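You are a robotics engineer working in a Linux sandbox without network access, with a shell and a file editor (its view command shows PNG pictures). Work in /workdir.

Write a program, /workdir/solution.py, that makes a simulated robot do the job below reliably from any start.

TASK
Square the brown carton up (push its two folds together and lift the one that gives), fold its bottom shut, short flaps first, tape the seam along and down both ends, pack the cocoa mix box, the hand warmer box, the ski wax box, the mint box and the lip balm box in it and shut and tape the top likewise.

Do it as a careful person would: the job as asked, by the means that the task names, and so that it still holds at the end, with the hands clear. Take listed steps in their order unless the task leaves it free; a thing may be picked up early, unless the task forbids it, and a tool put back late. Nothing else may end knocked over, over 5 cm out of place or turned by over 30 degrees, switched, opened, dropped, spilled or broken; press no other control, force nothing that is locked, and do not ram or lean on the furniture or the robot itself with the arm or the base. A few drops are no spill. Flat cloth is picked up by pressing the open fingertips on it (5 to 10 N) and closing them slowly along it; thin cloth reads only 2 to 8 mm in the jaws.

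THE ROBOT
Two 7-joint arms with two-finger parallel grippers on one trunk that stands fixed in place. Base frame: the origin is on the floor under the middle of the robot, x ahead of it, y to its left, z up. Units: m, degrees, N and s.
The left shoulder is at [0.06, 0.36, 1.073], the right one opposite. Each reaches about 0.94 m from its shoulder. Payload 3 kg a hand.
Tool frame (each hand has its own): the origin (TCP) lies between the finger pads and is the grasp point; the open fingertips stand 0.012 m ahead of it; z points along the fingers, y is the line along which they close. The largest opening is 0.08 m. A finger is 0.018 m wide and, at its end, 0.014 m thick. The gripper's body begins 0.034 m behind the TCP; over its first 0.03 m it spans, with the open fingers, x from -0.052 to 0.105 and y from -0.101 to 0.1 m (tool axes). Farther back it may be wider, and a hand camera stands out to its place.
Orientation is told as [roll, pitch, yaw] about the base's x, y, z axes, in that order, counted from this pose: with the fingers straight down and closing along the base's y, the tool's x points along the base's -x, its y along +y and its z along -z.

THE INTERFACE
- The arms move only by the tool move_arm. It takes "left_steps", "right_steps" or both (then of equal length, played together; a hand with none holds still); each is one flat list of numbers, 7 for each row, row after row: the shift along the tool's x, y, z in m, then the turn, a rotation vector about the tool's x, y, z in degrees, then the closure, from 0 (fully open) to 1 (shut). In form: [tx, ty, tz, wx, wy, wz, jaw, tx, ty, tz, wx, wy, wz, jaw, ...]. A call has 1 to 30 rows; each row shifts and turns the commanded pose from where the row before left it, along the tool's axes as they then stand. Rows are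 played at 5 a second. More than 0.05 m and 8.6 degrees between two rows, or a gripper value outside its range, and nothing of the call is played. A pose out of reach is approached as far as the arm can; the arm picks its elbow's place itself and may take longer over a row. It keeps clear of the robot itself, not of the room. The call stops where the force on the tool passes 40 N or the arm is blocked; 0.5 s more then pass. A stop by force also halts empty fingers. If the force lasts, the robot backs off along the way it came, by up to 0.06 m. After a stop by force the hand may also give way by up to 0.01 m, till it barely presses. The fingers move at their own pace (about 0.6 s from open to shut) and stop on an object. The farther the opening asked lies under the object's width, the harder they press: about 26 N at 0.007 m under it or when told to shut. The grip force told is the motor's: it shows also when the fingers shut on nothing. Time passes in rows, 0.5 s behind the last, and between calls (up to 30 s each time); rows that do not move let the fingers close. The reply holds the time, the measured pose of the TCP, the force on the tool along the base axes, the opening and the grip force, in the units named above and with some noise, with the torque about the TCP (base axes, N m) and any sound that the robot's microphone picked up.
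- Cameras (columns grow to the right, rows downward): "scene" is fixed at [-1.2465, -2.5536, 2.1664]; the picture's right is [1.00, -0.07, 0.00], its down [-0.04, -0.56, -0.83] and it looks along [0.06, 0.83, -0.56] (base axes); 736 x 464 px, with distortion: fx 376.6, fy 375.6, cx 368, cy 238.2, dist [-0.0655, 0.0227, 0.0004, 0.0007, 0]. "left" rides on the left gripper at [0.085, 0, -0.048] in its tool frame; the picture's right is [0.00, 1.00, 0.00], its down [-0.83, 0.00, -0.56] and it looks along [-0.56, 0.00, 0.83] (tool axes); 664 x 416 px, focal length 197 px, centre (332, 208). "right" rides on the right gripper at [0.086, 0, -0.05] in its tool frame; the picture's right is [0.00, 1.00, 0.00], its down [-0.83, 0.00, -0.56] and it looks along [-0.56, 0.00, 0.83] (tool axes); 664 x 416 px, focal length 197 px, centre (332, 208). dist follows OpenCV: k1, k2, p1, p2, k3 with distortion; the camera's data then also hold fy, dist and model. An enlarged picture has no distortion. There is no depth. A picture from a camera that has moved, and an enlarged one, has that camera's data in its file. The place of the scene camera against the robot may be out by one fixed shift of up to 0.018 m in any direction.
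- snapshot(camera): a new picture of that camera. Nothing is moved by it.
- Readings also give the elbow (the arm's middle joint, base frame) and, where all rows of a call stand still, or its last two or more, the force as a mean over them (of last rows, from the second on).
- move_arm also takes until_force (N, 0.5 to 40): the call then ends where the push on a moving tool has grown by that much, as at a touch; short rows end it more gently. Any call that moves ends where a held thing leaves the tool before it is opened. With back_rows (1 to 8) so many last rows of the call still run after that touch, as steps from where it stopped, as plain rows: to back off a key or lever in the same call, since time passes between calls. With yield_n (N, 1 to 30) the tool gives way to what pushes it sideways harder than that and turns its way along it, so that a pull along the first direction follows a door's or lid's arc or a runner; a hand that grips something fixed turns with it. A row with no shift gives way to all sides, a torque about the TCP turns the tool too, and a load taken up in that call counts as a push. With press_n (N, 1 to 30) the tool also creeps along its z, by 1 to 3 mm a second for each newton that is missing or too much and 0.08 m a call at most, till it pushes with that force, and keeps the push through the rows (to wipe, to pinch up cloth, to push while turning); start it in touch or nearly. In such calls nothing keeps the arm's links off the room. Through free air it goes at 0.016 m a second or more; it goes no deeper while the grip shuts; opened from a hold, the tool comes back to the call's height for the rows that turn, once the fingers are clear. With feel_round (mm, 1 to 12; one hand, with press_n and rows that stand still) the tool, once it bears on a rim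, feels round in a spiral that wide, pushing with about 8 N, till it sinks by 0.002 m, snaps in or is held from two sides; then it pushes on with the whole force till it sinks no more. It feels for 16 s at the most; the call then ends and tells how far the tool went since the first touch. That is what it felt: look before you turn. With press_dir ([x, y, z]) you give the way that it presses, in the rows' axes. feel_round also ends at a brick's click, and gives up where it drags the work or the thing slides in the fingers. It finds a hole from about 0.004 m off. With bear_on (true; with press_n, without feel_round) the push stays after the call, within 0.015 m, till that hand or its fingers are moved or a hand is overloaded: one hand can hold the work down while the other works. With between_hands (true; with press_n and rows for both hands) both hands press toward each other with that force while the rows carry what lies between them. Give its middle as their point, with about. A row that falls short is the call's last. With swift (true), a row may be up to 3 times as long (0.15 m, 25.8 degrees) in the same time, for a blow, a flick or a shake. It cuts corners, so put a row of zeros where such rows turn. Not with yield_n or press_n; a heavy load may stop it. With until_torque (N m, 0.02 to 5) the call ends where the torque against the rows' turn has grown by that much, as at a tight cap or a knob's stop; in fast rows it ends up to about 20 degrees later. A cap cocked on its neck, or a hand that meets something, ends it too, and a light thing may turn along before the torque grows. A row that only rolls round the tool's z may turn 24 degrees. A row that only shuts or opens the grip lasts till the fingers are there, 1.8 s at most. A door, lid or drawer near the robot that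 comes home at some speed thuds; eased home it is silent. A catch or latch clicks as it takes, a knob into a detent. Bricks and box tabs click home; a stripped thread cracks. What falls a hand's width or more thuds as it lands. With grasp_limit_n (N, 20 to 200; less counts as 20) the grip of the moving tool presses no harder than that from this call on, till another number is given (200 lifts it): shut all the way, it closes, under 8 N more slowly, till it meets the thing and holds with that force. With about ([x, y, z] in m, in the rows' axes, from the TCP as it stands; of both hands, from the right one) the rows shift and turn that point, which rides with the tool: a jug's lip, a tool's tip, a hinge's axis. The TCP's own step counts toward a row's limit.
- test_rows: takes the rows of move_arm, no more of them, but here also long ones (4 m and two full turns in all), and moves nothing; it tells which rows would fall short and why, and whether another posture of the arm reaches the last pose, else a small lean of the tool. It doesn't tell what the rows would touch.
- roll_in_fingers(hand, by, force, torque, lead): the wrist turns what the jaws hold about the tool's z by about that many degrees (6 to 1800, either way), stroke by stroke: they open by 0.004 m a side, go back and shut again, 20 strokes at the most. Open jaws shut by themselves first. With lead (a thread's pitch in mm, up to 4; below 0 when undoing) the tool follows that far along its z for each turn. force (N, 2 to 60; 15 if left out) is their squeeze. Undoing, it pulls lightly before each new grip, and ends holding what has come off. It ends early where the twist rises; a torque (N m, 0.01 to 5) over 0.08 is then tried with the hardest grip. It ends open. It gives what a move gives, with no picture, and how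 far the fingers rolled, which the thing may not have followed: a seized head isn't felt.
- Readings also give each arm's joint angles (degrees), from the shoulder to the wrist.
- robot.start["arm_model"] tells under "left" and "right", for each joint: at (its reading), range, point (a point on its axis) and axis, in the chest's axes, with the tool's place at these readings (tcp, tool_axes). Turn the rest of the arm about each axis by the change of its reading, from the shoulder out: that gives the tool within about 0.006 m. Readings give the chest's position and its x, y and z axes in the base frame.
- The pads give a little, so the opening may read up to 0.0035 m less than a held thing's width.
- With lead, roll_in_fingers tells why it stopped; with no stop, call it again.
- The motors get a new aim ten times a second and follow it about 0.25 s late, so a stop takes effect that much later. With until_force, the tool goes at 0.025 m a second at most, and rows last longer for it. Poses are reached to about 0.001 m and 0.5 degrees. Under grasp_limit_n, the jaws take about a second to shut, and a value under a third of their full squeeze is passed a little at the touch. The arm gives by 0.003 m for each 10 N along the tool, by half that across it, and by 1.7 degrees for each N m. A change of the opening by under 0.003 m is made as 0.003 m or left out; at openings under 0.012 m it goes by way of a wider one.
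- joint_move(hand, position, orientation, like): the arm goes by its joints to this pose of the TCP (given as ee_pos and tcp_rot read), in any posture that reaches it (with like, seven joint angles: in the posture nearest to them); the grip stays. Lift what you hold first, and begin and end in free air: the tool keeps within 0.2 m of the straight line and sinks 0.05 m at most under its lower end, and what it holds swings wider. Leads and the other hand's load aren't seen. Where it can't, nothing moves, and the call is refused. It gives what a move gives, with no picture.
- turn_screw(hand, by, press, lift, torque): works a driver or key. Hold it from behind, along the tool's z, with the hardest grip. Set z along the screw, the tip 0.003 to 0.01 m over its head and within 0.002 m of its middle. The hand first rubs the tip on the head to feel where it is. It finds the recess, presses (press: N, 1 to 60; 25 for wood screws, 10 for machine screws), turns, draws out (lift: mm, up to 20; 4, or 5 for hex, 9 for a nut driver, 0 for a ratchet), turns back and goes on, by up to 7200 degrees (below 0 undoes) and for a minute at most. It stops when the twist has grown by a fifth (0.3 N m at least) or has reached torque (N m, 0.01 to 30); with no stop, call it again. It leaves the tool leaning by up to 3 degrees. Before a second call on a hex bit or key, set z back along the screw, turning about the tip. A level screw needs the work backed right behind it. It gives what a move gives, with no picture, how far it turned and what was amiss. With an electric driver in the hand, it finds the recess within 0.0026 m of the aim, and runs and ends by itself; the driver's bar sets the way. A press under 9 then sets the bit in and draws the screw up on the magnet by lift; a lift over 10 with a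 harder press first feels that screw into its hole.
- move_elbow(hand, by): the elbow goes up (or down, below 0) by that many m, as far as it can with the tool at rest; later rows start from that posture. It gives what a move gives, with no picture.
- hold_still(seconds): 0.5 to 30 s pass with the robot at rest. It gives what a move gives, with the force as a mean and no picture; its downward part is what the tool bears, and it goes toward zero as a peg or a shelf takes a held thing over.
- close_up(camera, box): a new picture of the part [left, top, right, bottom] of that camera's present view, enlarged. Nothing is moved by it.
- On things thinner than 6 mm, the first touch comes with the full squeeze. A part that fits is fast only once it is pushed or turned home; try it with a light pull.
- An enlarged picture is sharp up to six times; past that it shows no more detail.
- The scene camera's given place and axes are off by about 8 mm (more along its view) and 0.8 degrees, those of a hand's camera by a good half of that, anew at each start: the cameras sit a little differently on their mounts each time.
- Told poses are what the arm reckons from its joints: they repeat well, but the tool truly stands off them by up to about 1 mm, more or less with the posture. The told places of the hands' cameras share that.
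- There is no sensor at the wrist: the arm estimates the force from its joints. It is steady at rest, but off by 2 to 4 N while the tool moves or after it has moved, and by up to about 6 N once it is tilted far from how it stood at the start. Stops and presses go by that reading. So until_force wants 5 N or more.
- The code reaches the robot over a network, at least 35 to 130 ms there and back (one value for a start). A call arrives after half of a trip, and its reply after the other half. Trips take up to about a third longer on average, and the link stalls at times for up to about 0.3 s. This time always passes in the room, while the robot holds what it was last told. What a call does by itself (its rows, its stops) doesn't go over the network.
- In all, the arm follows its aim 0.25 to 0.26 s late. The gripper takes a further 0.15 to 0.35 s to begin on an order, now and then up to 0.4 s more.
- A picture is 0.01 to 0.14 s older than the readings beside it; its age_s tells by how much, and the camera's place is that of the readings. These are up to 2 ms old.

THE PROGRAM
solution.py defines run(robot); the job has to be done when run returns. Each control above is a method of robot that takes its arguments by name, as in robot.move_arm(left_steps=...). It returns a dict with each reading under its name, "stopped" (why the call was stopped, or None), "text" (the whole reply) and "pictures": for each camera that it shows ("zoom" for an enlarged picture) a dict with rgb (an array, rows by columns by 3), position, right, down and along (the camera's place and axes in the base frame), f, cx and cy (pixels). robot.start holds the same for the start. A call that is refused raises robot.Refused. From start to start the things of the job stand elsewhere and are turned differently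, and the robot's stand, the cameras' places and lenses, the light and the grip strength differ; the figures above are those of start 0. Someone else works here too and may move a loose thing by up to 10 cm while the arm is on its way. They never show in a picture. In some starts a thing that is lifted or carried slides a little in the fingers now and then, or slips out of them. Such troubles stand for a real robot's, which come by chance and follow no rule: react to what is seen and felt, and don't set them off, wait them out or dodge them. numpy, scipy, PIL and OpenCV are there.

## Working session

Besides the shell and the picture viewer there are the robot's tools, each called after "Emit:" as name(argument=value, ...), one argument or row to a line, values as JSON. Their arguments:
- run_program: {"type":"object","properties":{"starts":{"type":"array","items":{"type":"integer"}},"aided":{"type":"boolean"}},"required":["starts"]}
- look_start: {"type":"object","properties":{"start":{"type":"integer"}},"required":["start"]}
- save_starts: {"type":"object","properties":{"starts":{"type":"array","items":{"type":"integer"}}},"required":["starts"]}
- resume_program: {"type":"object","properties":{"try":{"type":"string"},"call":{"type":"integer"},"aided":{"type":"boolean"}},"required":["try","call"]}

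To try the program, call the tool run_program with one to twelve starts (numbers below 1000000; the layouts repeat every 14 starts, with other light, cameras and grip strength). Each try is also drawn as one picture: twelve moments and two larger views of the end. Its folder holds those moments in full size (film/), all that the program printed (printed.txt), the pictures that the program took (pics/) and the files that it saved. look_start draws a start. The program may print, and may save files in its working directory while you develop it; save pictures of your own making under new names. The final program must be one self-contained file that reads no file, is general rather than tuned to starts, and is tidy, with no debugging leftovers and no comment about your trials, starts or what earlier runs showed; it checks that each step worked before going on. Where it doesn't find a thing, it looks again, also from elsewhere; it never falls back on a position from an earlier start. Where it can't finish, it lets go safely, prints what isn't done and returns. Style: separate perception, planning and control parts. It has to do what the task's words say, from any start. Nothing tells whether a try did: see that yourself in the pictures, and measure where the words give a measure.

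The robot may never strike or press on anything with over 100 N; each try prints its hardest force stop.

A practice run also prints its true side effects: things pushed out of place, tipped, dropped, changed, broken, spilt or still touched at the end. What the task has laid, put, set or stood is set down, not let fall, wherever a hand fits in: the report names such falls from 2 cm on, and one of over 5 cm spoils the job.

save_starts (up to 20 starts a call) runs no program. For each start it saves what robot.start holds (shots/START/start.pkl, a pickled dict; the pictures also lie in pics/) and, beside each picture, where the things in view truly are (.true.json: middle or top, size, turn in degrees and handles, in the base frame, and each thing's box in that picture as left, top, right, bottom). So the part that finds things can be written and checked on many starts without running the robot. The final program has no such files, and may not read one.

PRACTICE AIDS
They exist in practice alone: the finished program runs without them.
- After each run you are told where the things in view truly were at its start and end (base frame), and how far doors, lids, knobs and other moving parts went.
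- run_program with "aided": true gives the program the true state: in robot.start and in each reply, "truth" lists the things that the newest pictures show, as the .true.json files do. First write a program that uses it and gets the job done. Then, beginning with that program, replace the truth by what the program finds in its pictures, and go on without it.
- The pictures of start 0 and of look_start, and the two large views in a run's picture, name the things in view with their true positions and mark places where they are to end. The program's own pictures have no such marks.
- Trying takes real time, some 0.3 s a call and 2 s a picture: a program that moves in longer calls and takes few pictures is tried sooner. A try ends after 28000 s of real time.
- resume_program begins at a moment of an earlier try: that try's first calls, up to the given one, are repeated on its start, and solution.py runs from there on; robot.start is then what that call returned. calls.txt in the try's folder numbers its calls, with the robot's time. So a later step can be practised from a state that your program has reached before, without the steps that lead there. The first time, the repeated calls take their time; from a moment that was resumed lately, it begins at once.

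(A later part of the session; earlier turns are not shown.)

```bash
cd /workdir && cat src/4_planning.py
```

```text
# ======================================================================================
# Planning: paths are lists of hand poses, by hand
# ======================================================================================

SHOULDER = np.array([0.06, 0.36, 1.073])
WORK_PLACE = (0.66, -0.06)  # where both arms can work on the carton
WORK_YAW = -15.0
WORK_AREA = ((0.555, 0.92), (-0.5, 0.42))  # x and y within which boxes may be laid
SPREAD = -68.0  # about where the long flaps stay once they have been spread

SEAM_END = INNER_LENGTH / 2 + CARD
TAPE_DOWN = 0.052  # how far the tape runs down the end walls
FAR_SLOPE, NEAR_SLOPE = 110.0, 3.0  # of the gun on these walls
GUN_GRIP = Pose((-0.171, HANDLE.pose.p[1], -0.006), tool(pitch=14))  # in the gun's frame
GUN_READY = (0.1, 0.09, 90.0, -0.25)  # the key at which the gun comes and goes

# Two stacks of boxes, askew so that the fingers find room: middle and yaw in the carton.
FAR_STACK, NEAR_STACK = (0.043, -0.008, 27.0), (-0.046, 0.013, 207.0)
STACKS = dict(zip(GOODS, (FAR_STACK, FAR_STACK, NEAR_STACK, NEAR_STACK, NEAR_STACK)))
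FLOOR, RIM = 2 * CARD - 0.001, LONG_HINGE + SHORT_HINGE - 0.002  # inside, over the table
PICK_PLAY, RELEASE_PLAY = 0.022, 0.008  # of the jaws round a box
GRASP_DEPTH = 0.004  # of the TCP under a box's top


def placed(frame, paths):
    return {hand: [frame @ pose for pose in path] for hand, path in paths.items()}


def part(paths, start, stop=None):
    return {hand: path[start:stop] for hand, path in paths.items()}


def work_pose(table):
    return level(*WORK_PLACE, table, WORK_YAW)


# ---- Reach and ways through free air ----

def wrist_twist(hand, orientation):
    """The twist of an orientation, within the turn that this hand's last joint has."""
    return nearest(swing_and_twist(orientation)[1], -45 * SIDE[hand])


def in_reach(hand, pose):
    fingers = pose.R[:, 2]
    arm = pose.p - 0.207 * fingers - SHOULDER * (1, SIDE[hand], 1)
    along = arm @ fingers
    stretch = np.hypot(along, np.linalg.norm(arm - along * fingers) - 0.088)
    last_joint = SIDE[hand] * (wrist_twist(hand, pose.R) - bearing(arm))
    outward = fingers @ unit(arm * (1, 1, 0))  # the wrist cannot bend far up close to the robot
    return outward < stretch < 0.712 and -203 < last_joint < 112


def transit(scene, starts, twists, goals, load=None):
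    """Up, across and down again, as low as is safe. A load is given in the tool frame."""
    ends = {hand: (swing_and_twist(starts[hand].R)[0], swing_and_twist(goal.R)[0],
                   twists[hand], wrist_twist(hand, goal.R)) for hand, goal in goals.items()}
    count = 1 + int(max(max(starts[hand].apart(goals[hand])[0] / 0.035,
                            np.hypot(np.linalg.norm(s1 - s0), t1 - t0) / 7)
                        for hand, (s0, s1, t0, t1) in ends.items()))
    blocks = scene.blocks(without=[load.name] if load else [])
    carried = [block.surface(0.02) for block in load.blocks()] if load else []
    paths = {}
    for hand, (s0, s1, t0, t1) in ends.items():
        start, goal = starts[hand], goals[hand]
        gap = start.gap if goal.gap is None else goal.gap
        way = [Pose(start.p + k * (goal.p - start.p),
                    turn(s0 + k * (s1 - s0)) @ tool(t0 + k * (t1 - t0)), gap)
               for k in np.linspace(0, 1, count + 1)]
        clouds = [np.vstack([hand_points(pose), *(pose @ c for c in carried)]) for pose in way]
        for floor in scene.table + np.arange(0.075, 0.3, 0.025):
            lifts = [max(floor - cloud[:, 2].min(), 0) * Z for cloud in clouds]
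            if clearance(np.vstack([c + up for c, up in zip(clouds, lifts)]), blocks) > 0.025:
                break
        way = [pose + up for pose, up in zip(way, lifts)]
        paths[hand] = [way[0].with_gap(None), *way[1:], goal]
    return paths


def parked(hand, table):
    return Pose((0.56, WORK_PLACE[1] + 0.34 * SIDE[hand], table + 0.34), tool(), FULL_GAP)


def carton_viewpoints(carton):
    """Both hands above the carton, one to each side of it."""
    frame = level(*carton.pose.p, WORK_YAW / 2)
    return {hand: frame @ Pose((-0.07, 0.17 * side, 0.35), tool(0, -4, -12 * side), FULL_GAP)
            for hand, side in SIDE.items()}


def lookouts(scene):
    """One after another, poses of both hands from which to look over the table."""
    yield carton_viewpoints(scene.carton)
    for x, y, yaw in ((0.58, 0.36, 0), (0.72, 0.3, 50), (0.76, 0.2, 100)):
        yield {hand: Pose((x, WORK_PLACE[1] + side * y, scene.table + 0.33),
                          tool(-side * yaw), FULL_GAP) for hand, side in SIDE.items()}


# ---- Squaring the carton up and turning it over ----

def at_folds(carton, opening, lift, left_tilt, right_tilt, play, shift=0.0):
    """Both hands' fingers at the two folds of the carton, with some play. It is opened by an
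    angle, and its lower long wall is lifted about the crease that stays on the table."""
    crease = np.array([0, INNER_WIDTH / 2 * sin(carton.skew) - 0.109 + shift, 0.003])
    left = crease + 0.222 * (Y * cos(lift) + Z * sin(lift))
    right = crease + 0.151 * (Z * sin(opening - lift) - Y * cos(opening - lift))
    across = unit(left - right)
    left = Pose(left + play * across, turn(-left_tilt * X)) @ Pose((0, 0.012, 0.012), tool(-90))
    right = (Pose(right + (0.003 - play) * across, turn(right_tilt * X))
             @ Pose((0, -0.004, 0.0095), tool(-90)))
    return {"left": carton.pose @ left.with_gap(0.04), "right": carton.pose @ right.with_gap(0.04)}


def squaring(carton):
    """The stages: down beside the folds and push them together; lift the one that gives and
    fold past square; ease back to square; leave. Also gives the result."""
    def follow(keys):
        keys = np.array(keys)
        steps = [at_folds(carton, *(a + (b - a) * k / 4))
                 for a, b in zip(keys, keys[1:]) for k in range(1, 5)]
        return {hand: [step[hand] for step in steps] for hand in SIDE}

    now, across = 90 - carton.skew, carton.pose.R @ Y
    beside, pushed = (at_folds(carton, now, 0, 0, 20, play) for play in (0.011, -0.003))
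    keys = [(15, 0, 0, 20, -0.005), (30, 0, 0, 20, -0.005), (50, 0, 0, 15, -0.004),
            (70, 14, 15, 20, 0), (90, 25, 28, 22, 0), (120, 40, 35, 25, 0), (133, 48, 42, 32, 0)]
    together = {hand: [beside[hand] + 0.08 * Z, beside[hand], pushed[hand]] for hand in SIDE}
    over = follow([(now, 0, 0, 20, -0.003), *(key for key in keys if key[0] > now + 8)])
    back = follow([(133, 48, 42, 32, 0, 0), (133, 48, 42, 32, 0, 0.06), (120, 52, 32, 36, 0, 0.06),
                   (105, 58, 14, 42, 0, 0.06), (92, 66, 0, 48, 0, 0.06), (84, 74, 0, 54, 0, 0.06)])
    left, right = back["left"][-1], back["right"][-1]
    back["left"] += [left] * 8
    back["right"] += [right + -0.002 * k * across for k in range(1, 9)]
    leave = {"left": [left + 0.04 * across, left + 0.08 * across],
             "right": [right + (0.02 * Z - 0.04 * across), right + (0.12 * Z - 0.07 * across)]}
    squared = Carton(carton.pose + across * (INNER_WIDTH / 2 * sin(carton.skew) - 0.1245), "lying")
    return (together, over, back, leave), squared


def wall_grip(frame, spot, roll, slant, reach):
    """Both hands' fingertips on the long walls, each at reach from the carton's middle."""
    up = turn(roll * Y) @ Z
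    poses = {}
    for hand, side in SIDE.items():
        fingers = -side * Y * cos(slant) - up * sin(slant)
        back = up * cos(slant) - side * Y * sin(slant)
        axes = np.column_stack([back, np.cross(fingers, back), fingers])
        out = reach + TIP * cos(slant) + FINGER_HALF * sin(slant)
        poses[hand] = frame @ Pose(np.add(spot, side * out * Y), axes, 0.06)
    return poses


def turning_over(carton, table):
    """Grip the carton by its long walls, tip it a quarter turn away from the robot and set
    it down at the work place. Gives the stages with their step lengths, and the result."""
    flaps, bottom_shut = carton.flaps, carton.flaps.max() > 45
    if carton.stance == "standing":
        result = Carton(work_pose(table) @ Pose(0.015 * X), "lying", 0, flaps)
        spot, roll, slants = (-0.035, 0, 0.012), -45, (8, 8)
    else:
        result = Carton(work_pose(table), "standing", 0, np.roll(flaps, 4))
        spot, roll, slants = (((-0.033, 0, 0.04), -85, (8, 15)) if bottom_shut
                              else ((0, 0, 0.055), -85, (5, 8)))
    touch = INNER_WIDTH / 2 + CARD
    squeeze = touch - 0.0095
    start, end = carton.middle, result.middle
    raised, over = (pose + (table + 0.19 - pose.p[2]) * Z for pose in (start, end))
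    leaning = 0.1 * abs(sin(carton.skew))  # walls that lean are set straight by the grip
    end = end @ Pose(0.001 * Z, turn(90 * Y))

    def grips(frames, reach, shares):
        poses = [wall_grip(frame, spot, roll, np.interp(share, (0, 1), slants), reach)
                 for frame, share in zip(frames, shares)]
        return {hand: [pose[hand] for pose in poses] for hand in SIDE}

    shares = np.linspace(0, 1, 11)
    swing = [raised.toward(over, k) @ Pose(R=turn(90 * k * Y)) for k in shares]
    stages = [(grips([start + 0.03 * Z], touch + leaning + 0.045, [0]), 0.02),
              (grips([start], touch + leaning + 0.012, [0]), 0.012),
              (grips([start], touch, [0]), 0.004),
              (grips([start], squeeze, [0]), 0.002),
              (grips(swing, squeeze, shares), 0.015),
              (grips([end], squeeze, [1]), 0.008),
              (grips([end], touch + 0.02, [1]), 0.004),
              (grips([end + 0.05 * Z], touch + 0.07, [1]), 0.02)]
    return stages, result


# ---- Folding the flaps of the upper end ----

def long_hinge(side):
    return np.array([0, side * (INNER_WIDTH + CARD) / 2, LONG_HINGE]), -side * Y


def short_hinge(side):
    return np.array([side * (INNER_LENGTH + CARD) / 2, 0, SHORT_HINGE]), -side * X


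def on_flap(hinge, angle, radius, orientation, gap, face=1, finger=0):
    """The pose in which the fingers (or just one, by its side) bear on a flap at a radius
    from its hinge: on its outer face, or with face -1 on its inner one."""
    point, inward = hinge
    along = Z * cos(angle) + inward * sin(angle)
    normal = face * (Z * sin(angle) - inward * cos(angle))
    points = finger_points(gap)
    if finger:
        points = points[points[:, 1] * finger > 0]
    tip = points[points[:, 2] > TIP - 1e-4].mean(axis=0)
    points = (points - tip) @ orientation.T
    sunk = (points[radius + points @ along < FLAP] @ normal).min()
    return Pose(point + radius * along + (CARD / 2 - sunk) * normal - orientation @ tip,
                orientation, gap)


def spreading(carton):
    """Each hand straddles a long flap and bends it outward, to make room for the hands."""
    keys = [(0, 30, 0.055), (-15, 30, 0.055), (-30, 30, 0.055), (-45, 25, 0.052), (-60, 20, 0.05),
            (-75, 10, 0.045), (-90, 0, 0.04), (-105, 0, 0.04), (-120, 0, 0.04), (-130, 0, 0.04)]
    paths = {}
    for (hand, side), now in zip(SIDE.items(), carton.flaps[LONG_FLAPS]):
        def at(angle, lean, radius):
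            return on_flap(long_hinge(side), angle, radius, tool(roll=-side * lean), FULL_GAP,
                           face=-1, finger=-side)
        way = [at(*key) for key in keys]
        entry = way[0] + -side * (0.008 + FLAP * sin(max(now, 0))) * Y
        paths[hand] = [entry + (0, 0.02 * side, 0.08), entry + 0.05 * Z, entry, *way,
                       way[-1] + 0.12 * Z]
    return placed(carton.middle, paths)


def folding_short(carton):
    """The left hand, leaning back under the right arm, folds the near short flap, and the
    right hand the far one."""
    keys = [(0, 0.055), (15, 0.055), (30, 0.055), (45, 0.052), (60, 0.048), (75, 0.04),
            (90, 0.036), (108, 0.036)]
    paths = {}
    for hand, end, pitch, now in (("left", -1, 41, carton.flaps[NEAR]),
                                  ("right", 1, 0, carton.flaps[FAR])):
        way = [on_flap(short_hinge(end), angle, radius, tool(pitch=pitch), 0.02)
               for angle, radius in keys]
        entry = way[0] + end * (0.012 - FLAP * sin(min(now, 0))) * X
        paths[hand] = [entry + 0.07 * Z, entry, *way, way[-1] + 0.1 * Z]
    return placed(carton.middle, paths)


def holding_short(carton):
    """The right hand's open fingers hold both short flaps down: over, down, and away."""
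    down = Pose((0, -0.02, SHORT_HINGE + CARD / 2 + TIP - 0.004),
                turn(8 * X) @ tool(90), FULL_GAP)
    way = [down + 0.075 * Z, down, down + (0, -0.01, 0.085), down + (0, -0.15, 0.1)]
    return placed(carton.middle, {"right": way})


def folding_long(carton, hand):
    """Shut fingers come under a spread long flap, fold it and press it down; then away."""
    side = SIDE[hand]
    keys = np.array([(-90, 48, 0.064), (-60, 55, 0.06), (-15, 55, 0.06), (45, 55, 0.049),
                     (75, 60, 0.044), (100, 60, 0.042)])
    first = np.clip(carton.flaps[LEFT if side > 0 else RIGHT] - 8, -88, -15)
    way = [on_flap(long_hinge(side), angle, np.interp(angle, keys[:, 0], keys[:, 2]),
                   tool(roll=-side * np.interp(angle, keys[:, 0], keys[:, 1])), 0.0)
           for angle in np.linspace(first, 100, 14)]
    entry = way[0] + 0.035 * side * Y
    path = [entry + (0, 0.02 * side, 0.07), entry, *way, way[-1] + (0, 0.04 * side, 0.06)]
    return placed(carton.middle, {hand: path})


def holding_seam(carton):
    """The left hand's two fingers shut both long flaps at the seam's near end."""
    top = np.array([-0.075, 0, LONG_HINGE + CARD / 2 + TIP * cos(40) + FINGER_HALF * sin(40)])
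    keys = ((0.1, 0.08), (0.045, 0.08), (0.03, 0.07), (0.015, 0.06), (0.005, 0.055),
            (-0.008, 0.055))
    way = [Pose(top + height * Z, tool(pitch=40), gap) for height, gap in keys]
    return placed(carton.middle, {"left": way})


def holding_beside_seam(carton):
    """From there the left hand goes over to holding the carton beside the seam; then away."""
    start = carton.middle.inverse() @ holding_seam(carton)["left"][-1]
    down = on_flap(long_hinge(1), 90, 0.022, tool(roll=-55), 0.0)
    way = [start + (-0.01, 0, 0.05), (start + (0, 0.12, 0.06)).with_gap(0.0),
           down + (0, 0.05, 0.04), down + 0.015 * Z, down + -0.006 * Z, down + (0, 0.03, 0.08)]
    return placed(carton.middle, {"left": way})


# ---- Taping ----

def taking_gun(gun):
    """Down over the handle, forward until a finger butts against the roll, and on down until
    the hand rests on the handle. Both contacts keep the gun from turning in the jaws."""
    keys = ((-0.009, 0.08, 0.048), (-0.009, 0.005, 0.048), (-0.009, 0.005, 0.028),
            (0.004, 0.005, 0.028), (0.004, -0.008, 0.028))
    return {"right": [gun.pose @ (GUN_GRIP + (x, 0, z)).with_gap(gap) for x, z, gap in keys]}


def gun_at(carton, along, height, slope, aside=0.0):
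    """The gun's pose for a key: its roller's place along the seam and over it, its slope.

    The roller lays tape while the gun stands at 10 to 125 degrees to a face; at about 135
    the blade cuts.
    """
    return carton.middle @ Pose((along, aside, LONG_HINGE + CARD / 2 + height),
                                turn(slope * Y) @ turn(90 * X))


def to_far_wall():
    return [(SEAM_END + 0.035, 0.08, FAR_SLOPE), (SEAM_END + 0.035, -TAPE_DOWN, FAR_SLOPE),
            (SEAM_END + ROLLER_RADIUS + 0.008, -TAPE_DOWN, FAR_SLOPE)]


def over_far_edge():
    """From the top of the far wall round its edge, to just over the seam."""
    arc = [(SEAM_END - 0.002 + 0.014 * cos(angle), 0.014 * sin(angle) - 0.002, FAR_SLOPE - angle / 5)
           for angle in (10, 40, 70)]
    return [*arc, (SEAM_END - 0.008, ROLLER_RADIUS + 0.006, 85)]


def along_seam(height):
    """At the height at which the roller presses: the far half, and the near half with the
    way round the edge to just before the near wall."""
    arc = [(0.002 - SEAM_END - 0.014 * sin(angle), (height + 0.002) * cos(angle) - 0.002,
            48 - angle / 4) for angle in (0, 25, 50, 75)]
    return ([(SEAM_END - 0.04, height, 75), (SEAM_END - 0.09, height, 75)],
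            [(0.06 - SEAM_END, height, 65), (0.01 - SEAM_END, height, 52), *arc,
             (-SEAM_END - ROLLER_RADIUS - 0.006, -0.008, NEAR_SLOPE)])


def cutting(along):
    """From the tape's end on the near wall: the cut, and away."""
    return ([(along, -TAPE_DOWN, 53), (-SEAM_END - 0.045, -TAPE_DOWN, 53)],
            [(-SEAM_END - 0.045, 0.07, 53), (0, 0.07, 75), GUN_READY])


# ---- Packing: all in the frame of the carton ----

def slots(packed, name):
    """The places where a box would lie firm and under the rim, the usual one first. Each is
    the pose of the middle of its underside, with x pointing to the nearer end wall."""
    size = np.array(GOODS[name][1])
    usual_x, usual_y, usual_yaw = STACKS[name]
    others = np.vstack([box.blocks()[0].surface(0.005) for box in packed.values()] or [[0, 0, -1]])
    steps = product(np.arange(-0.12, 0.121, 0.006), np.arange(-0.048, 0.05, 0.006),
                    (0, -27, -54, 27, 63))
    for dx, dy, dyaw in sorted(steps, key=lambda step: np.hypot(*step[:2]) + abs(step[2]) / 2000):
        x = usual_x + dx
        floor = level(x, usual_y + dy, FLOOR, nearest(usual_yaw + dyaw, 180 * (x < 0), 180))
        if (np.abs(floor @ (CUBE * size))[:, :2] > (INNER_LENGTH / 2, INNER_WIDTH / 2)).any():
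            continue
        points = floor.inverse() @ others
        under = points[(np.abs(points[:, :2]) < size[:2] / 2 + 0.001).all(axis=1)]
        height = under[:, 2].max(initial=0)
        support = under[under[:, 2] > height - 0.005, :2]
        firm = height == 0 or min(*support.max(axis=0), *-support.min(axis=0)) > 0.008
        if firm and FLOOR + height + size[2] < RIM:
            yield floor + height * Z


def setting_down(packed, slot, held):
    """The best pose in which to let go of a box that is held at a pose in the tool frame,
    and how far it would then still be above its slot.

    The hand is wider than the carton and stops at its rim. A box that has to go deeper is
    therefore tilted, so that one end touches down, and settles about that edge.
    """
    length, width, height = held.size
    panels = Carton(Pose(), "standing").bent([4, 5, 6, 7], 90).blocks()
    walls = panels[:4] + [panels[4 + number] for number in SHORT_FLAPS]
    others = [box.blocks()[0] for box in packed.values()]
    beside = [block for block in others if block.corners()[:, 2].max() > slot.p[2] + 0.006]
    skin = held.blocks()[0].surface(0.012)
    options = [(np.inf, None, np.inf)]
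    for pitch in (10, 5, 15, 0, 20):
        box = Pose(R=tool(pitch=pitch)) @ held.pose
        end = -1 if box.R[2, 0] > 0 else 1
        edge = box @ (end * length / 2, 0, -height / 2)
        pose = slot @ Pose(end * length / 2 * X - edge, tool(pitch=pitch), width + RELEASE_PLAY)
        if clearance(pose @ skin, walls + beside) < 0.001:
            continue
        cloud = hand_points(pose)
        for short in np.arange(-0.002, 0.02, 0.002):
            way = np.vstack([cloud + (short + up) * Z for up in (0, 0.025, 0.05)])
            if clearance(way, walls + others) > 0.004:
                tilt = np.degrees(np.arcsin(abs(box.R[2, 0])))
                options.append((short + tilt * 4e-5, pose + short * Z, short))
                break
    return min(options, key=lambda option: option[0])[1:]


def slot_and_grips(packed, name):
    """A slot for a box, and the hand's poses on it from which it can be set down there."""
    length, width, height = GOODS[name][1]
    choices = [(0, -lean) for lean in (0, -10, 10, -20)]
    choices += [(length / 2 - 0.016, -lean) for lean in (0, 10, 18, 25, 31, 37)]
    for slot in islice(slots(packed, name), 200):
        ranked = []
        for offset, pitch in choices:
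            grip = Pose((offset, 0, height / 2 - GRASP_DEPTH), tool(pitch=pitch), width + PICK_PLAY)
            short = setting_down(packed, slot, Box(name, grip.inverse()))[1]
            if short < 0.012:
                ranked.append((short + 5e-5 * abs(pitch) + 0.02 * offset, grip))
        if ranked:
            return slot, [grip for _, grip in sorted(ranked, key=lambda entry: entry[0])]
    raise Trouble(f"there is no place for the {name} in the carton")


@lru_cache(maxsize=None)
def usual_grips():
    """By name, the grips that the boxes need if all of them go where they usually do."""
    packed, grips = {}, {}
    for name, (_, size) in GOODS.items():
        slot, grips[name] = slot_and_grips(packed, name)
        packed[name] = Box(name, slot + size[2] / 2 * Z)
    return grips


def is_inside(box):
    low, high = np.sort(box.blocks()[0].corners(), axis=0)[[0, -1]]
    return (np.maximum(-low, high) < (SEAM_END + 0.004, INNER_WIDTH / 2 + 0.008, RIM + 0.004)).all()


# ---- Grasping a box ----

def is_free(scene, box, hand, pose, blocks, margin):
    """Whether a hand can come straight down to a pose at a box, and stays over the work."""
    if (not all(in_reach(hand, pose + up * Z) for up in (0, 0.12))
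            or any(np.less(pose.apart(other), (0.13, 20)).all() for other in scene.missed)):
        return False
    cloud = hand_points(pose)
    farthest = max(WORK_AREA[0][1], box.blocks()[0].corners()[:, 0].max() + 0.015)
    return (cloud[:, 2].min() > scene.table + 0.002
            and (cloud[:, 0] - 0.4 * (cloud[:, 2] - scene.table)).max() < farthest
            and all(clearance(cloud + up * Z, blocks) > margin for up in (0, 0.03, 0.06, 0.1)))


def hand_for(point):
    return "left" if point[1] > WORK_PLACE[1] else "right"


def grasp_to_pack(scene, box, grips, margin=0.004):
    """The best free one of these grips: the hand's pose, and the box in its tool frame."""
    if not box.lies_flat():
        return None
    blocks = scene.blocks(without=[box.name])
    for grip, half_turn in product(grips, (0, 180)):
        pose = box.upright() @ level(yaw=half_turn) @ grip
        if is_free(scene, box, hand_for(box.pose.p), pose, blocks, margin):
            return pose, Box(box.name, grip.inverse())
    return None


# ---- Moving a box to where it is out of the way and can be grasped ----

def any_grasps(scene, box):
    """The free grasps of a box that lies on any face, the plainest first: the hand's pose,
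    and the box in its tool frame once the jaws have turned it into line."""
    blocks, options = scene.blocks(without=[box.name]), []
    for frame in QUARTER_TURNS:
        length, width, height = np.abs(box.size @ frame)
        if (box.pose.R @ frame)[2, 2] < 0.7 or width > FULL_GAP - PICK_PLAY:
            continue
        for end, pitch, askew in product((0, 1, -1), range(-45, 46, 15), (0, 13, -13, 25, -25)):
            spot = (end * max(length / 2 - 0.016, 0), 0, height / 2 - GRASP_DEPTH)
            gap = min((width + 2 * FINGER_HALF * abs(sin(askew))) / cos(askew) + PICK_PLAY, FULL_GAP)
            grasp, grip = (Pose(R=frame) @ Pose(spot, tool(yaw, pitch), gap) for yaw in (askew, 0))
            options.append((20 * abs(end) + abs(pitch) + 3 * abs(askew), box.pose @ grasp, grip))
    for _, grasp, grip in sorted(options, key=lambda option: option[0]):
        if (is_free(scene, box, hand_for(box.pose.p), grasp, blocks, 0.005)
                and clearance(grasp @ palm_points(), box.blocks()) > 0.005):
            yield grasp, Box(box.name, grip.inverse())


def laying_down(scene, hand, held, old, is_good):
    """The hand's pose that lays its box at a good place near its old one, on the same face.
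    For a box that does not lie flat, a place is good where it can be pushed over."""
    stance = max(QUARTER_TURNS, key=lambda frame: frame[2] @ old.R[2])
    gap = np.abs(held.pose.R[1]) @ held.size + PICK_PLAY
    blocks = scene.blocks(without=[held.name])
    skin = Block(Pose(), held.size).surface(0.012)
    (near, far), (right, left) = WORK_AREA
    places = [level(x, y, scene.table + np.abs(stance[2]) @ held.size / 2, yaw) @ Pose(R=stance)
              for x in np.arange(near + 0.035, far - 0.08, 0.025)
              for y in np.arange(right, left, 0.025) if hand_for((x, y)) == hand
              for yaw in range(0, 360, 30)]
    for place in sorted(places, key=lambda pose: np.linalg.norm(pose.p - old.p)):
        box, points = Box(held.name, place), place @ skin
        release = (place @ held.pose.inverse()).with_gap(min(gap, FULL_GAP))
        if (points[:, 0].min() > near and in_reach(hand, release)
                and clearance(points, blocks) > 0.02
                and is_free(scene, box, hand, release, blocks, 0.008)
                and (is_good(box) if box.lies_flat() else toppling(scene, box))):
            return release
    return None


def grasp_to_move(scene, box, is_good):
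    """A grasp from which a box can be laid down at a good place, or None."""
    hand = hand_for(box.pose.p)
    return next(((grasp, held) for grasp, held in islice(any_grasps(scene, box), 6)
                 if laying_down(scene, hand, held, grasp @ held.pose, is_good)), None)


def toppling(scene, box):
    """For a box on its side or end: the fingertips' way that pushes it over, or None."""
    if abs(box.pose.R[2, 2]) > sin(8):
        return None
    hand, blocks = hand_for(box.pose.p), scene.blocks(without=[box.name])
    thickness, height = box.size[2], np.abs(box.pose.R[2]) @ box.size
    for pitch, side, half_turn in product((0, 20, -20), (1, -1), (0, 180)):
        heading = bearing(side * box.pose.R[:, 2])
        edge = level(*box.pose.p[:2], scene.table, heading) @ Pose(thickness / 2 * X)
        fallen = Box(box.name, edge @ Pose(R=turn(90 * Y)) @ edge.inverse() @ box.pose)
        fingers = Pose(R=tool(half_turn, pitch), gap=0.02)
        lead = max((fingers @ (x, 0, TIP) for x in (FINGER_HALF, -FINGER_HALF)), key=X.dot)
        touches = [turn(angle * Y) @ (-thickness, 0, height - 0.009) for angle in range(0, 51, 10)]
        way = [edge @ (fingers + (touch - lead)) for touch in [touches[0] - 0.02 * X, *touches]]
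        skin = fallen.blocks()[0].surface()
        if (clearance(skin, blocks) > 0.012 and skin[:, 0].min() > WORK_AREA[0][0]
                and skin[:, 0].max() < WORK_AREA[0][1]
                and all(is_free(scene, box, hand, pose, blocks, 0.006) for pose in way[::3])):
            return way
    return None


def fingers_on(scene, box, shift, blocks):
    """A hand's pose with its fingertips on a box, from which it can go on by a shift."""
    length, width, height = box.size
    for pitch, yaw in product((0, 30, 40), (90, 270, 60, 120, 240, 300, 0, 180, 30, 150, 210, 330)):
        span = min(length / max(abs(sin(yaw)), 1e-3), width / max(abs(cos(yaw)), 1e-3))
        grip = Pose((height / 2 + TIP * cos(pitch) + FINGER_HALF * sin(pitch)) * Z,
                    tool(yaw, pitch), max(span - 0.048, 0.012))
        grip += np.multiply(grip.p - grip @ (FINGER_HALF * (pitch > 0), 0, TIP), (1, 1, 0))
        pose = box.upright() @ grip
        if all(is_free(scene, box, hand_for(box.pose.p), pose + share * shift, blocks, 0.008)
               for share in (0, 0.5, 1)):
            return pose
    return None


def dragging(scene, box):
    """For a box that cannot be grasped: the hand's pose on its top, and the shortest shift
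    that takes it well out to where it can be; or None."""
    blocks = scene.blocks(without=[box.name])
    skin = box.blocks()[0].surface(0.012)
    room = min(clearance(skin, blocks) - 0.001, 0.006)
    for distance, heading in product((0.03, 0.045, 0.06, 0.09, 0.12, 0.15), range(0, 360, 10)):
        shift = distance * turn(heading * Z) @ X
        way = np.vstack([skin + share * shift for share in np.linspace(0, 1, 8)])
        if (box.lies_flat() and way[:, 0].min() > WORK_AREA[0][0] and clearance(way, blocks) > room
                and all(any(any_grasps(scene, Box(box.name, box.pose + share * shift)))
                        for share in (0.8, 1))):
            pose = fingers_on(scene, box, shift, blocks)
            if pose:
                return pose, shift
    return None


def packing_scene(scene, name):
    """The table as it will be when a box's turn to be packed has come."""
    carton = Carton(work_pose(scene.table), "standing").bent([4, 5, 6, 7], 90)
    later = list(GOODS)[list(GOODS).index(name):]
    return replace(scene, carton=carton.bent(LONG_FLAPS, SPREAD), packed={},
                   loose={other: box for other, box in scene.loose.items() if other in later})


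def needed_room(scene):
    """Points just over the table that the hands and the carton will pass through."""
    clouds = [Block(work_pose(scene.table), (0.3, 0.2, 0.02)).surface(0.015)]
    if scene.carton.stance == "flat":
        for paths in squaring(scene.carton)[0]:
            clouds += [hand_points(pose) for path in paths.values() for pose in path]
    points = np.vstack(clouds)
    return points[points[:, 2] < scene.table + 0.06]
```

```bash
cd /workdir && cat src/5_control.py dev/overlay_truth.py dev/overlay_log.py dev/pv.py dev/build.sh dev/mock.py dev/resume.py
```

```text
# ======================================================================================
# Control
# ======================================================================================

class Arms:
    """Plays paths of hand poses on the robot and keeps its latest readings."""

    MAX_ROWS = 30
    PLAIN_POSTURE = [0, 0, 0, 120, 0, 60, 0]

    def __init__(self, robot):
        self.robot = robot
        self.reading = dict(robot.start)
        self.aim = {hand: self.pose(hand) for hand in SIDE}  # the commanded poses
        self.heard = []  # all sounds so far
        self.missed = []  # the poses that an arm has failed to reach

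    def pose(self, hand):
        angles = Rotation.from_euler("xyz", self.reading[hand + "_tcp_rot"], degrees=True)
        return Pose(self.reading[hand + "_ee_pos"], angles.as_matrix() @ DOWN,
                    min(self.reading[hand + "_grip_width"], FULL_GAP))

    def twist(self, hand):
        """The hand's twist, counted through whole turns as its last joint has made them."""
        last_joint = self.reading[hand + "_joint angles"][6]
        return nearest(swing_and_twist(self.pose(hand).R)[1], SIDE[hand] * last_joint)

    def force(self, hand):
        return np.array(self.reading[hand + "_force"])

    def resync(self, hand):
        self.aim[hand] = self.pose(hand).with_gap(self.aim[hand].gap)

    def note(self, reply):
        self.reading.update(reply)
        for line in reply["text"].splitlines():
            self.heard += line.partition("heard:")[2].replace(",", " ").split()
        return reply

    def wait(self, seconds):
        self.note(self.robot.hold_still(seconds=seconds))

    def is_wound_up(self, hand):
        """Whether the upper arm has drifted far round, which costs it reach and room."""
        return np.abs(self.reading[hand + "_joint angles"])[[0, 2]].max() > 40

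    def unwind(self, hand):
        """Goes back to the plain posture, with the hand about where it is."""
        with suppress(self.robot.Refused):
            self.note(self.robot.joint_move(
                hand=hand, position=self.reading[hand + "_ee_pos"],
                orientation=self.reading[hand + "_tcp_rot"], like=self.PLAIN_POSTURE))
            self.resync(hand)

    def move(self, paths, step=0.008, swing=5.0, **options):
        """Follows paths in rows of at most this step and swing. Tells if a touch ended it,
        where until_force asks for one; any other stop is a Trouble."""
        rows, aims = self._rows(paths, step, swing)
        for first in range(0, len(aims), self.MAX_ROWS):
            last = min(first + self.MAX_ROWS, len(aims))
            steps = {hand + "_steps": np.ravel(rows[hand][first:last]).tolist() for hand in paths}
            reply = self.note(self.robot.move_arm(**steps, **options))
            self.aim.update(aims[last - 1])
            short = [hand for hand in paths if f"{hand} hand out of reach" in reply["text"]]
            missed = [hand for hand in short if self.pose(hand).apart(self.aim[hand])[0] > 0.012]
            self.missed += [self.aim[hand] for hand in missed]
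            for hand in SIDE if reply["stopped"] else paths if "press_n" in options else short:
                self.resync(hand)  # a stop eases both hands off
            if reply["stopped"]:
                if "as much as was asked" in reply["stopped"]:
                    return True
                raise Trouble(reply["stopped"])
            if missed:
                raise Trouble(f"the {missed[0]} arm cannot reach a pose")
        return False

    def grip(self, hand, gap, **options):
        self.move({hand: [self.aim[hand].with_gap(gap)]}, **options)

    def press(self, hand, direction, force, most, step=0.002, sound=None):
        """Feels forward, from at least two steps off, until the hand pushes with a force, a
        sound is heard or it has gone as far as it may. Gives how far it went."""
        start, pushes, heard = self.aim[hand], [], len(self.heard)
        for gone in np.arange(step, most + step / 2, step):
            self.move({hand: [start + gone * direction] * 4})  # still rows give a mean force
            pushes.append(-self.force(hand) @ direction)
            if sound in self.heard[heard:] or pushes[-1] - np.mean(pushes[:2]) > force:
                break
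        return gone

    def _rows(self, paths, step, swing):
        """The rows for move_arm by hand, and the commanded poses after each row."""
        rows, aims = {hand: [] for hand in paths}, []
        now = {hand: self.aim[hand] for hand in paths}
        for leg in zip(*paths.values()):
            starts, goals = now, dict(zip(paths, leg))
            count = max(np.divide(starts[hand].apart(goal), (step, swing)).max()
                        for hand, goal in goals.items())
            count = max(int(np.ceil(count - 1e-6)), 1)
            for share in np.arange(1, count + 1) / count:
                after = {hand: starts[hand].toward(goal, share) for hand, goal in goals.items()}
                for hand, pose in after.items():
                    change = now[hand].inverse() @ pose
                    rows[hand].append([*change.p, *turn_vector(change.R), 1 - pose.gap / FULL_GAP])
                aims.append(after)
                now = after
        return rows, aims




# ---------------- development overlay: sight from the truth ----------------
def true_box(name,guess=None,truth=None):
    t=next((t for t in (truth or DEV['truth']) if t['name']==name),None)
    if t is None: return None
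    yaw=t['yaw'] if guess is None else nearest(t['yaw'],guess.pose.yaw,180)
    if t['tilt']>3: log('   tilted',t)
    if t['tilt']>170 or t['tilt']<10: return Box(name,level(*t['centre'],yaw))
    return Box(name,level(*t['centre'],yaw)@Pose(R=turn(t['tilt']*(X if t['centre'][2]-0.74<0.031 else Y))))
def true_gun(truth=None):
    t=next((t for t in (truth or DEV['truth']) if t['name']=='red tape gun'),None)
    if t is not None and t['tilt']>3: log('   tilted',t)
    return t and Gun(level(*t['centre'],t['yaw'])@Pose((0.1415,-0.0505,0)))
def true_carton(guess,truth=None):
    truth=truth or DEV['truth']
    ts=[t for t in truth if t['name'].startswith('brown carton') and 'centre' in t]
    if len(ts)<3: return None
    P=np.array([t['centre'] for t in ts]); best=None
    def make(x): return Carton(guess.pose@level(x[0],x[1],0,x[2]*300),guess.stance,min(guess.skew+x[3]*300,88.0001+(guess.stance!='flat')),guess.flaps+x[4:]*1000*(guess.stance!='flat'))
    def cen(c): return np.array([b.pose.p for b in c.blocks()])
    C0=cen(guess); wall=np.array([not t['name'].endswith('flap') for t in ts]); 
    for sh in [np.zeros(3)]+[P[wall][0]-c for c in C0[:4] if wall.any()]:
        x=np.zeros(12); x[:2]=(sh@guess.pose.R)[:2]
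        for it in range(2):
            D=np.linalg.norm(P[:,None]-cen(make(x))[None],axis=2); D[wall,4:]+=1; D[~wall,:4]+=1; idx=D.argmin(1)
            r=least_squares(lambda x:np.r_[(cen(make(x))[idx]-P).ravel(),x[3:]*0.02],x,max_nfev=6); x=r.x
        if best is None or r.cost<best[0]: best=(r.cost,x)
        if best[0]<1e-6*len(ts)*3: break
    rms=np.sqrt(2*best[0]/len(ts))
    if rms>0.003: log(f'   true carton rms {rms:.4f}')
    return make(best[1]) if rms<0.01 else None
def true_held(guess):
    t=TT('red tape gun' if isinstance(guess,Gun) else guess.name)
    if t is None: return guess
    if isinstance(guess,Gun):
        h,c=np.array(t['handles'][0]),np.array(t['centre']); h0,c0=np.array([-0.235,0.033,0]),np.array([-0.1415,0.0505,0]); G=guess.pose.R
        ax=np.cross(unit(G@(c0-h0)),unit(c-h)); n=G[:,1]; G=turn(np.degrees(ax@n)*n)@G
        return Gun(Pose((h+c)/2-G@(h0+c0)/2,G))
    R=guess.pose.R; now=np.degrees(np.arcsin(R[2,0])); want=t['tilt']*(1 if now>-1 else -1)
    return Box(guess.name,Pose(t['centre'],R@turn((now-want)*Y) if abs(now-want)>1.5 else R))
def recorded(kind,f):
    def g(views,*a):
        out=f(views,*a); DEV['cases'].append((kind,plain(views),plain(a),plain(out),DEV['truth']))
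        extra=''
        if kind=='held': d=a[0].pose.inverse()@out.pose; extra=f' moved{fmt(d.p)} {fmt(turn_vector(d.R),1)}'
        elif kind in('box','gun','packed','carton') and out is not None and a[0].pose.apart(out.pose)[0]>0.006: extra=' MOVED %.3f %.0f'%a[0].pose.apart(out.pose)
        log(f'   see {kind}:',show(out),extra); return out
    return g
def _things(views,table=0.74):
    T={t['name']:t for s in DEV['shots'] for t in s['truth']}; T=list(T.values()); t=next(t for t in T if t['name']=='brown carton inside')
    f=level(*t['top'][:2],table,t['yaw']+90)@Pose((0.0445,-0.075,0)); c=true_carton(Carton(f,'flat',FLAT_SKEW),T)
    log('   leaflet',[(t['centre'],t['size'],t['yaw']) for t in T if t['name']=='leaflet'])
    return Scene(table,c,true_gun(T),{n:true_box(n,None,T) for n in GOODS})
def _there(views,c):
    t=true_carton(c); return t is None or (t.pose.apart(c.pose)[0]<0.005 and t.pose.apart(c.pose)[1]<3)
find_things=recorded('things',_things)
find_carton=recorded('carton',lambda v,g,bends=():true_carton(g))
_is=recorded('there',_there); is_there=lambda c,v:_is(v,c)
_fb=recorded('box',lambda v,g,s:true_box(g.name,g)); find_box=lambda v,n,s:_fb(v,s.loose[n],s)
_fg=recorded('gun',lambda v,g,s:true_gun()); find_gun=lambda v,s:_fg(v,s.gun,s)
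find_held=recorded('held',lambda v,g,p:true_held(g))


# ---------------- development overlay: logging ----------------
import builtins, json, pickle, os, time, traceback
from scipy.optimize import least_squares
def log(*a):
    with open('log.txt','a') as f: builtins.print(*a,file=f)
DEV=dict(truth=[],n=0,job=None,call=0,shots=[],t=0)
def fmt(v,k=1000): return str(np.round(np.asarray(v,float)*k).astype(int).tolist()).replace(', ',',')
def brief():
    s={t['name'].replace('brown carton ','').replace(' flap','').replace(' bottom','B').replace(' top','T').replace('ack','').replace('ront','').replace('eft','').replace('ight',''):round(t['now']) for t in DEV['truth'] if 'now' in t and abs(t['now'])>2 and abs(t['now']-90)>1.5 and t['name'] not in('brown carton right wall','brown carton back wall')}
    t=TT('brown carton')
    return ' '.join(f'{k}{v}' for k,v in sorted(s.items()))+(f" {fmt(t['centre'])}{t['yaw']:.0f}/{t['tilt']}" if t else '')
def TT(name): return next((t for t in DEV['truth'] if t['name']==name),None)
class Spy:
    def __init__(s,robot): s._r=robot; s.start=robot.start; s.Refused=robot.Refused; DEV['truth']=robot.start.get('truth') or []
    def __getattr__(s,name):
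        f=getattr(s._r,name)
        def call(**kw):
            r=f(**kw); DEV['call']+=1; DEV['t']=r.get('time',DEV['t'])
            if name=='snapshot':
                DEV['shots'].append(dict(call=DEV['call'],hand=kw['camera'],truth=r.get('truth'),pic={k:v for k,v in r['pictures'][kw['camera']].items() if k!='rgb'},reading={k:v for k,v in DEV['job'].arms.reading.items() if k not in('truth','pictures','arm_model','text')}))
                r['pictures'][kw['camera']]['call']=DEV['call']
                cv2.imwrite(f"s{DEV['call']:03d}.png",np.asarray(r['pictures'][kw['camera']]['rgb'])[:,:,::-1])
                if 'truth' in r:
                    fresh={t['name']:t for t in (DEV['truth'] if DEV.get('lastsnap')==DEV['call']-1 else [])}; fresh.update({t['name']:t for t in r['truth']}); DEV['truth']=list(fresh.values()); DEV['lastsnap']=DEV['call']
            else:
                if 'truth' in r: DEV['truth']=r['truth']
                hs=[h for h in SIDE if h+'_steps' in kw]
                who=[x.name for x in traceback.extract_stack()[-5:-1] if x.name not in('move','note','<lambda>','call','wrapped','run')]
                extra=[l for l in r['text'].split('\n') if l.strip() and not l.startswith(('left_','right_','chest','time')) and 'joints allow' not in l]
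                log(f"  {DEV['call']} t{r.get('time')} {'>'.join(who[-2:])}",' '.join(f"{h[0]}{fmt(r[h+'_ee_pos'])}F{fmt(r[h+'_force'],1)}w{r[h+'_grip_width']*1000:.0f}"+(' q'+fmt(r[h+'_joint angles'],1) if DEV.get('q') or name=='joint_move' else '') for h in hs+[kw.get('hand')]*('hand' in kw)),brief(),*[e[:150] for e in extra])
            return r
        return call
def plain(x):
    if isinstance(x,Pose): return ('Pose',x.p,x.R,x.gap)
    if isinstance(x,Box): return ('Box',x.name,plain(x.pose))
    if isinstance(x,Gun): return ('Gun',plain(x.pose))
    if isinstance(x,Carton): return ('Carton',plain(x.pose),x.stance,x.skew,x.flaps)
    if isinstance(x,Scene): return ('Scene',x.table,plain(x.carton),plain(x.gun),plain(x.loose),plain(x.packed))
    if isinstance(x,dict): return ('View',x['call']) if 'rgb' in x else {k:plain(v) for k,v in x.items()}
    if hasattr(x,'rgb'): return ('View',x.call)
    if isinstance(x,(list,tuple)): return [plain(v) for v in x]
    return x
DEV['cases']=[]
def show(x):
    if isinstance(x,Carton): return f"{x.stance}{fmt(x.pose.p)} yaw{x.pose.yaw:.1f} skew{x.skew:.1f} {fmt(x.flaps,1)}"
    if isinstance(x,(Box,Gun)): return f"{x.name}{fmt(x.pose.p)} yaw{x.pose.yaw:.1f} tilt{np.degrees(np.arccos(min(1,abs(x.pose.R[2,2])))):.0f}"
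    if isinstance(x,Scene): return f"table {x.table:.4f} "+'; '.join(show(t) for t in (x.carton,x.gun,*x.loose.values()))
    return str(x)
_Job_init=Job.__init__
def _init(s,robot): _Job_init(s,robot); DEV['job']=s
Job.__init__=_init
_steps=Job.steps
def _logged_steps(s):
    def wrap(what,f):
        def wrapped():
            log(f"== {what} (call {DEV['call']}, t {DEV['t']})")
            DEV.setdefault('states',{})[DEV['call']]=(what,plain(s.scene),plain(s.gun_home),plain(getattr(s.eyes,'mounts',None)))
            try: f()
            except Trouble as t: log('TROUBLE',what,t); raise
        return wrapped
    return [(w,wrap(w,f)) for w,f in _steps(s)]
Job.steps=_logged_steps
_recover=Job.recover
def _logged_recover(s):
    log(f"== recover (call {DEV['call']})")
    try: _recover(s)
    except Trouble as t: log('TROUBLE recover',t); raise
Job.recover=_logged_recover
_run=run
def run(robot):
    t0=time.time()
    try: _run(Spy(robot))
    except SystemExit: pass
    except Exception as e: log(traceback.format_exc()); print('CRASH',repr(e))
    finally:
        pickle.dump({k:DEV.get(k) for k in ('shots','cases','states')},open('dev.pkl','wb')); log(f"END call {DEV['call']} t {DEV['t']} real {time.time()-t0:.0f} cpu {time.process_time():.0f}")
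# offline access to recorded pictures and truth
import sys,glob,pickle,json,types,cv2,numpy as np
sys.path.insert(0,'/workdir/dev')
from dv import *
def load(parts=('1_geometry','2_shapes','3_perception','4_planning')):
    m=types.ModuleType('sol'); sys.modules['sol']=m
    exec(compile(''.join(open(f'/workdir/src/{n}.py').read() for n in parts),'src','exec'),m.__dict__); return m
def unplain(m,x):
    if isinstance(x,tuple) and x and isinstance(x[0],str):
        k=x[0]
        if k=='Pose': return m.Pose(*x[1:])
        if k in('Box','Gun','Carton','Scene'): return getattr(m,k)(*[unplain(m,v) for v in x[1:]])
        if k=='View': return x[1]
    if isinstance(x,dict): return {k:unplain(m,v) for k,v in x.items()}
    if isinstance(x,list): return [unplain(m,v) for v in x]
    return x
RUNS=['50_0','51_6','51_9','51_1','51_3','57_2']
#!/bin/bash
# build.sh [overlay ...]
cd /workdir; cat src/[1-6]_*.py > solution.py
for o in "$@"; do cat dev/overlay_$o.py >> solution.py; done
python3 -m py_compile solution.py && wc -l solution.py
# A kinematic stand-in for the robot, to catch slips of the pen before a real run. Perception is replaced by "what is expected".
import sys,os,pickle,re,numpy as np,tempfile
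from scipy.spatial.transform import Rotation as Rot
src=open('/workdir/solution.py').read(); os.chdir(tempfile.mkdtemp()); g={'__name__':'sol'}; import types; m=types.ModuleType('sol'); sys.modules['sol']=m; g=m.__dict__; exec(compile(src,'solution.py','exec'),g)
import glob
D=pickle.load(open('/workdir/runs/051_start6/dev.pkl','rb'))
def unplain(x):
    if isinstance(x,tuple) and x and isinstance(x[0],str):
        k=x[0]
        if k=='Pose': return g['Pose'](*x[1:])
        if k in('Box','Gun','Carton','Scene'): return g[k](*[unplain(v) for v in x[1:]])
    if isinstance(x,dict): return {k:unplain(v) for k,v in x.items()}
    return x
scene0=unplain(next(v for v in D['states'].values() if v[1])[1])
class Robot:
    class Refused(Exception): pass
    def __init__(s):
        s.start=pickle.load(open('/workdir/shots/6/start.pkl','rb')); s.r={k:v for k,v in s.start.items() if k!='pictures'}; s.n=0
    def reply(s,**k): return {**s.r,'stopped':None,'text':'heard: rip, rip, rip, rip','pictures':{},**k}
    def move_arm(s,**k):
        for h in ('left','right'):
            if h+'_steps' not in k: continue
            rows=np.reshape(k[h+'_steps'],(-1,7)); assert len(rows)<=30
            p=np.array(s.r[h+'_ee_pos']); R=Rot.from_euler('xyz',s.r[h+'_tcp_rot'],degrees=True).as_matrix()@g['DOWN']
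            for r in rows:
                assert np.linalg.norm(r[:3])<=0.05 and np.linalg.norm(r[3:6])<=8.6 and 0<=r[6]<=1,r
                p=p+R@r[:3]; R=R@Rot.from_rotvec(r[3:6],degrees=True).as_matrix()
            s.r[h+'_ee_pos']=p.tolist(); s.r[h+'_tcp_rot']=Rot.from_matrix(R@g['DOWN']).as_euler('xyz',degrees=True).tolist(); s.r[h+'_grip_width']=0.08*(1-r[6])
            q=list(s.r[h+'_joint angles']); q[6]=g['SIDE'][h]*g['wrist_twist'](h,R); s.n+=1; q[0]=70*(s.n%40==0) or q[0]; s.r[h+'_joint angles']=q
        return s.reply(stopped='as much as was asked' if 'until_force' in k else None)
    def hold_still(s,seconds): return s.reply()
    def joint_move(s,hand,position,orientation,like): s.r[hand+'_joint angles']=list(like); return s.reply()
    def snapshot(s,camera): return s.reply(pictures={camera:dict(s.start['pictures'][camera])})
E=g['Eyes']; fake=dict(find_things=lambda v,t=0.74:scene0,find_carton=lambda v,c,b=():c,is_there=lambda c,v:True,find_box=lambda v,n,s:s.loose[n],find_gun=lambda v,s:s.gun,find_held=lambda v,t,p:t)
for k,f in fake.items():
    g[k]=f
    if hasattr(E,k): setattr(E,k,staticmethod(f))
g['Job'].is_holding=lambda s:True
g['run'](Robot()); print('mock done'); os.system('tail -4 log.txt 2>/dev/null| cut -c1-200')
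# resume.py RUN_NUMBER CALL : appends an overlay that restores the job's state as it was at that call
import sys,glob,pickle,base64
a=sys.argv[1].split("_"); d=glob.glob(f"/workdir/runs/{int(a[0]):03d}_"+("start"+a[1] if len(a)>1 else "*")+"/")[0]; D=pickle.load(open(d+"dev.pkl","rb"))
if len(sys.argv)<3: print({k:v[0] for k,v in D['states'].items()}); sys.exit()
c=int(sys.argv[2]); blob=base64.b64encode(pickle.dumps(D['states'][c])).decode()
open('/workdir/solution.py','a').write(f'''

import base64
def unplain(x):
    if isinstance(x,tuple) and x and isinstance(x[0],str):
        k=x[0]
        if k=='Pose': return Pose(*x[1:])
        if k in('Box','Gun','Carton','Scene'): return globals()[k](*[unplain(v) for v in x[1:]])
    if isinstance(x,dict): return {{k:unplain(v) for k,v in x.items()}}
    if isinstance(x,list): return [unplain(v) for v in x]
    return x
_all_steps=Job.steps
def _resumed(s):
    what,scene,home,mounts=pickle.loads(base64.b64decode("{blob}"))
    s.scene,s.gun_home=unplain(scene),unplain(home); DEV['call']={c}
    if mounts is not None: s.eyes.mounts=unplain(mounts)
    steps=_all_steps(s); return steps[[w for w,_ in steps].index(what):]
Job.steps=_resumed
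''')
print(d,c,D['states'][c][0])
```

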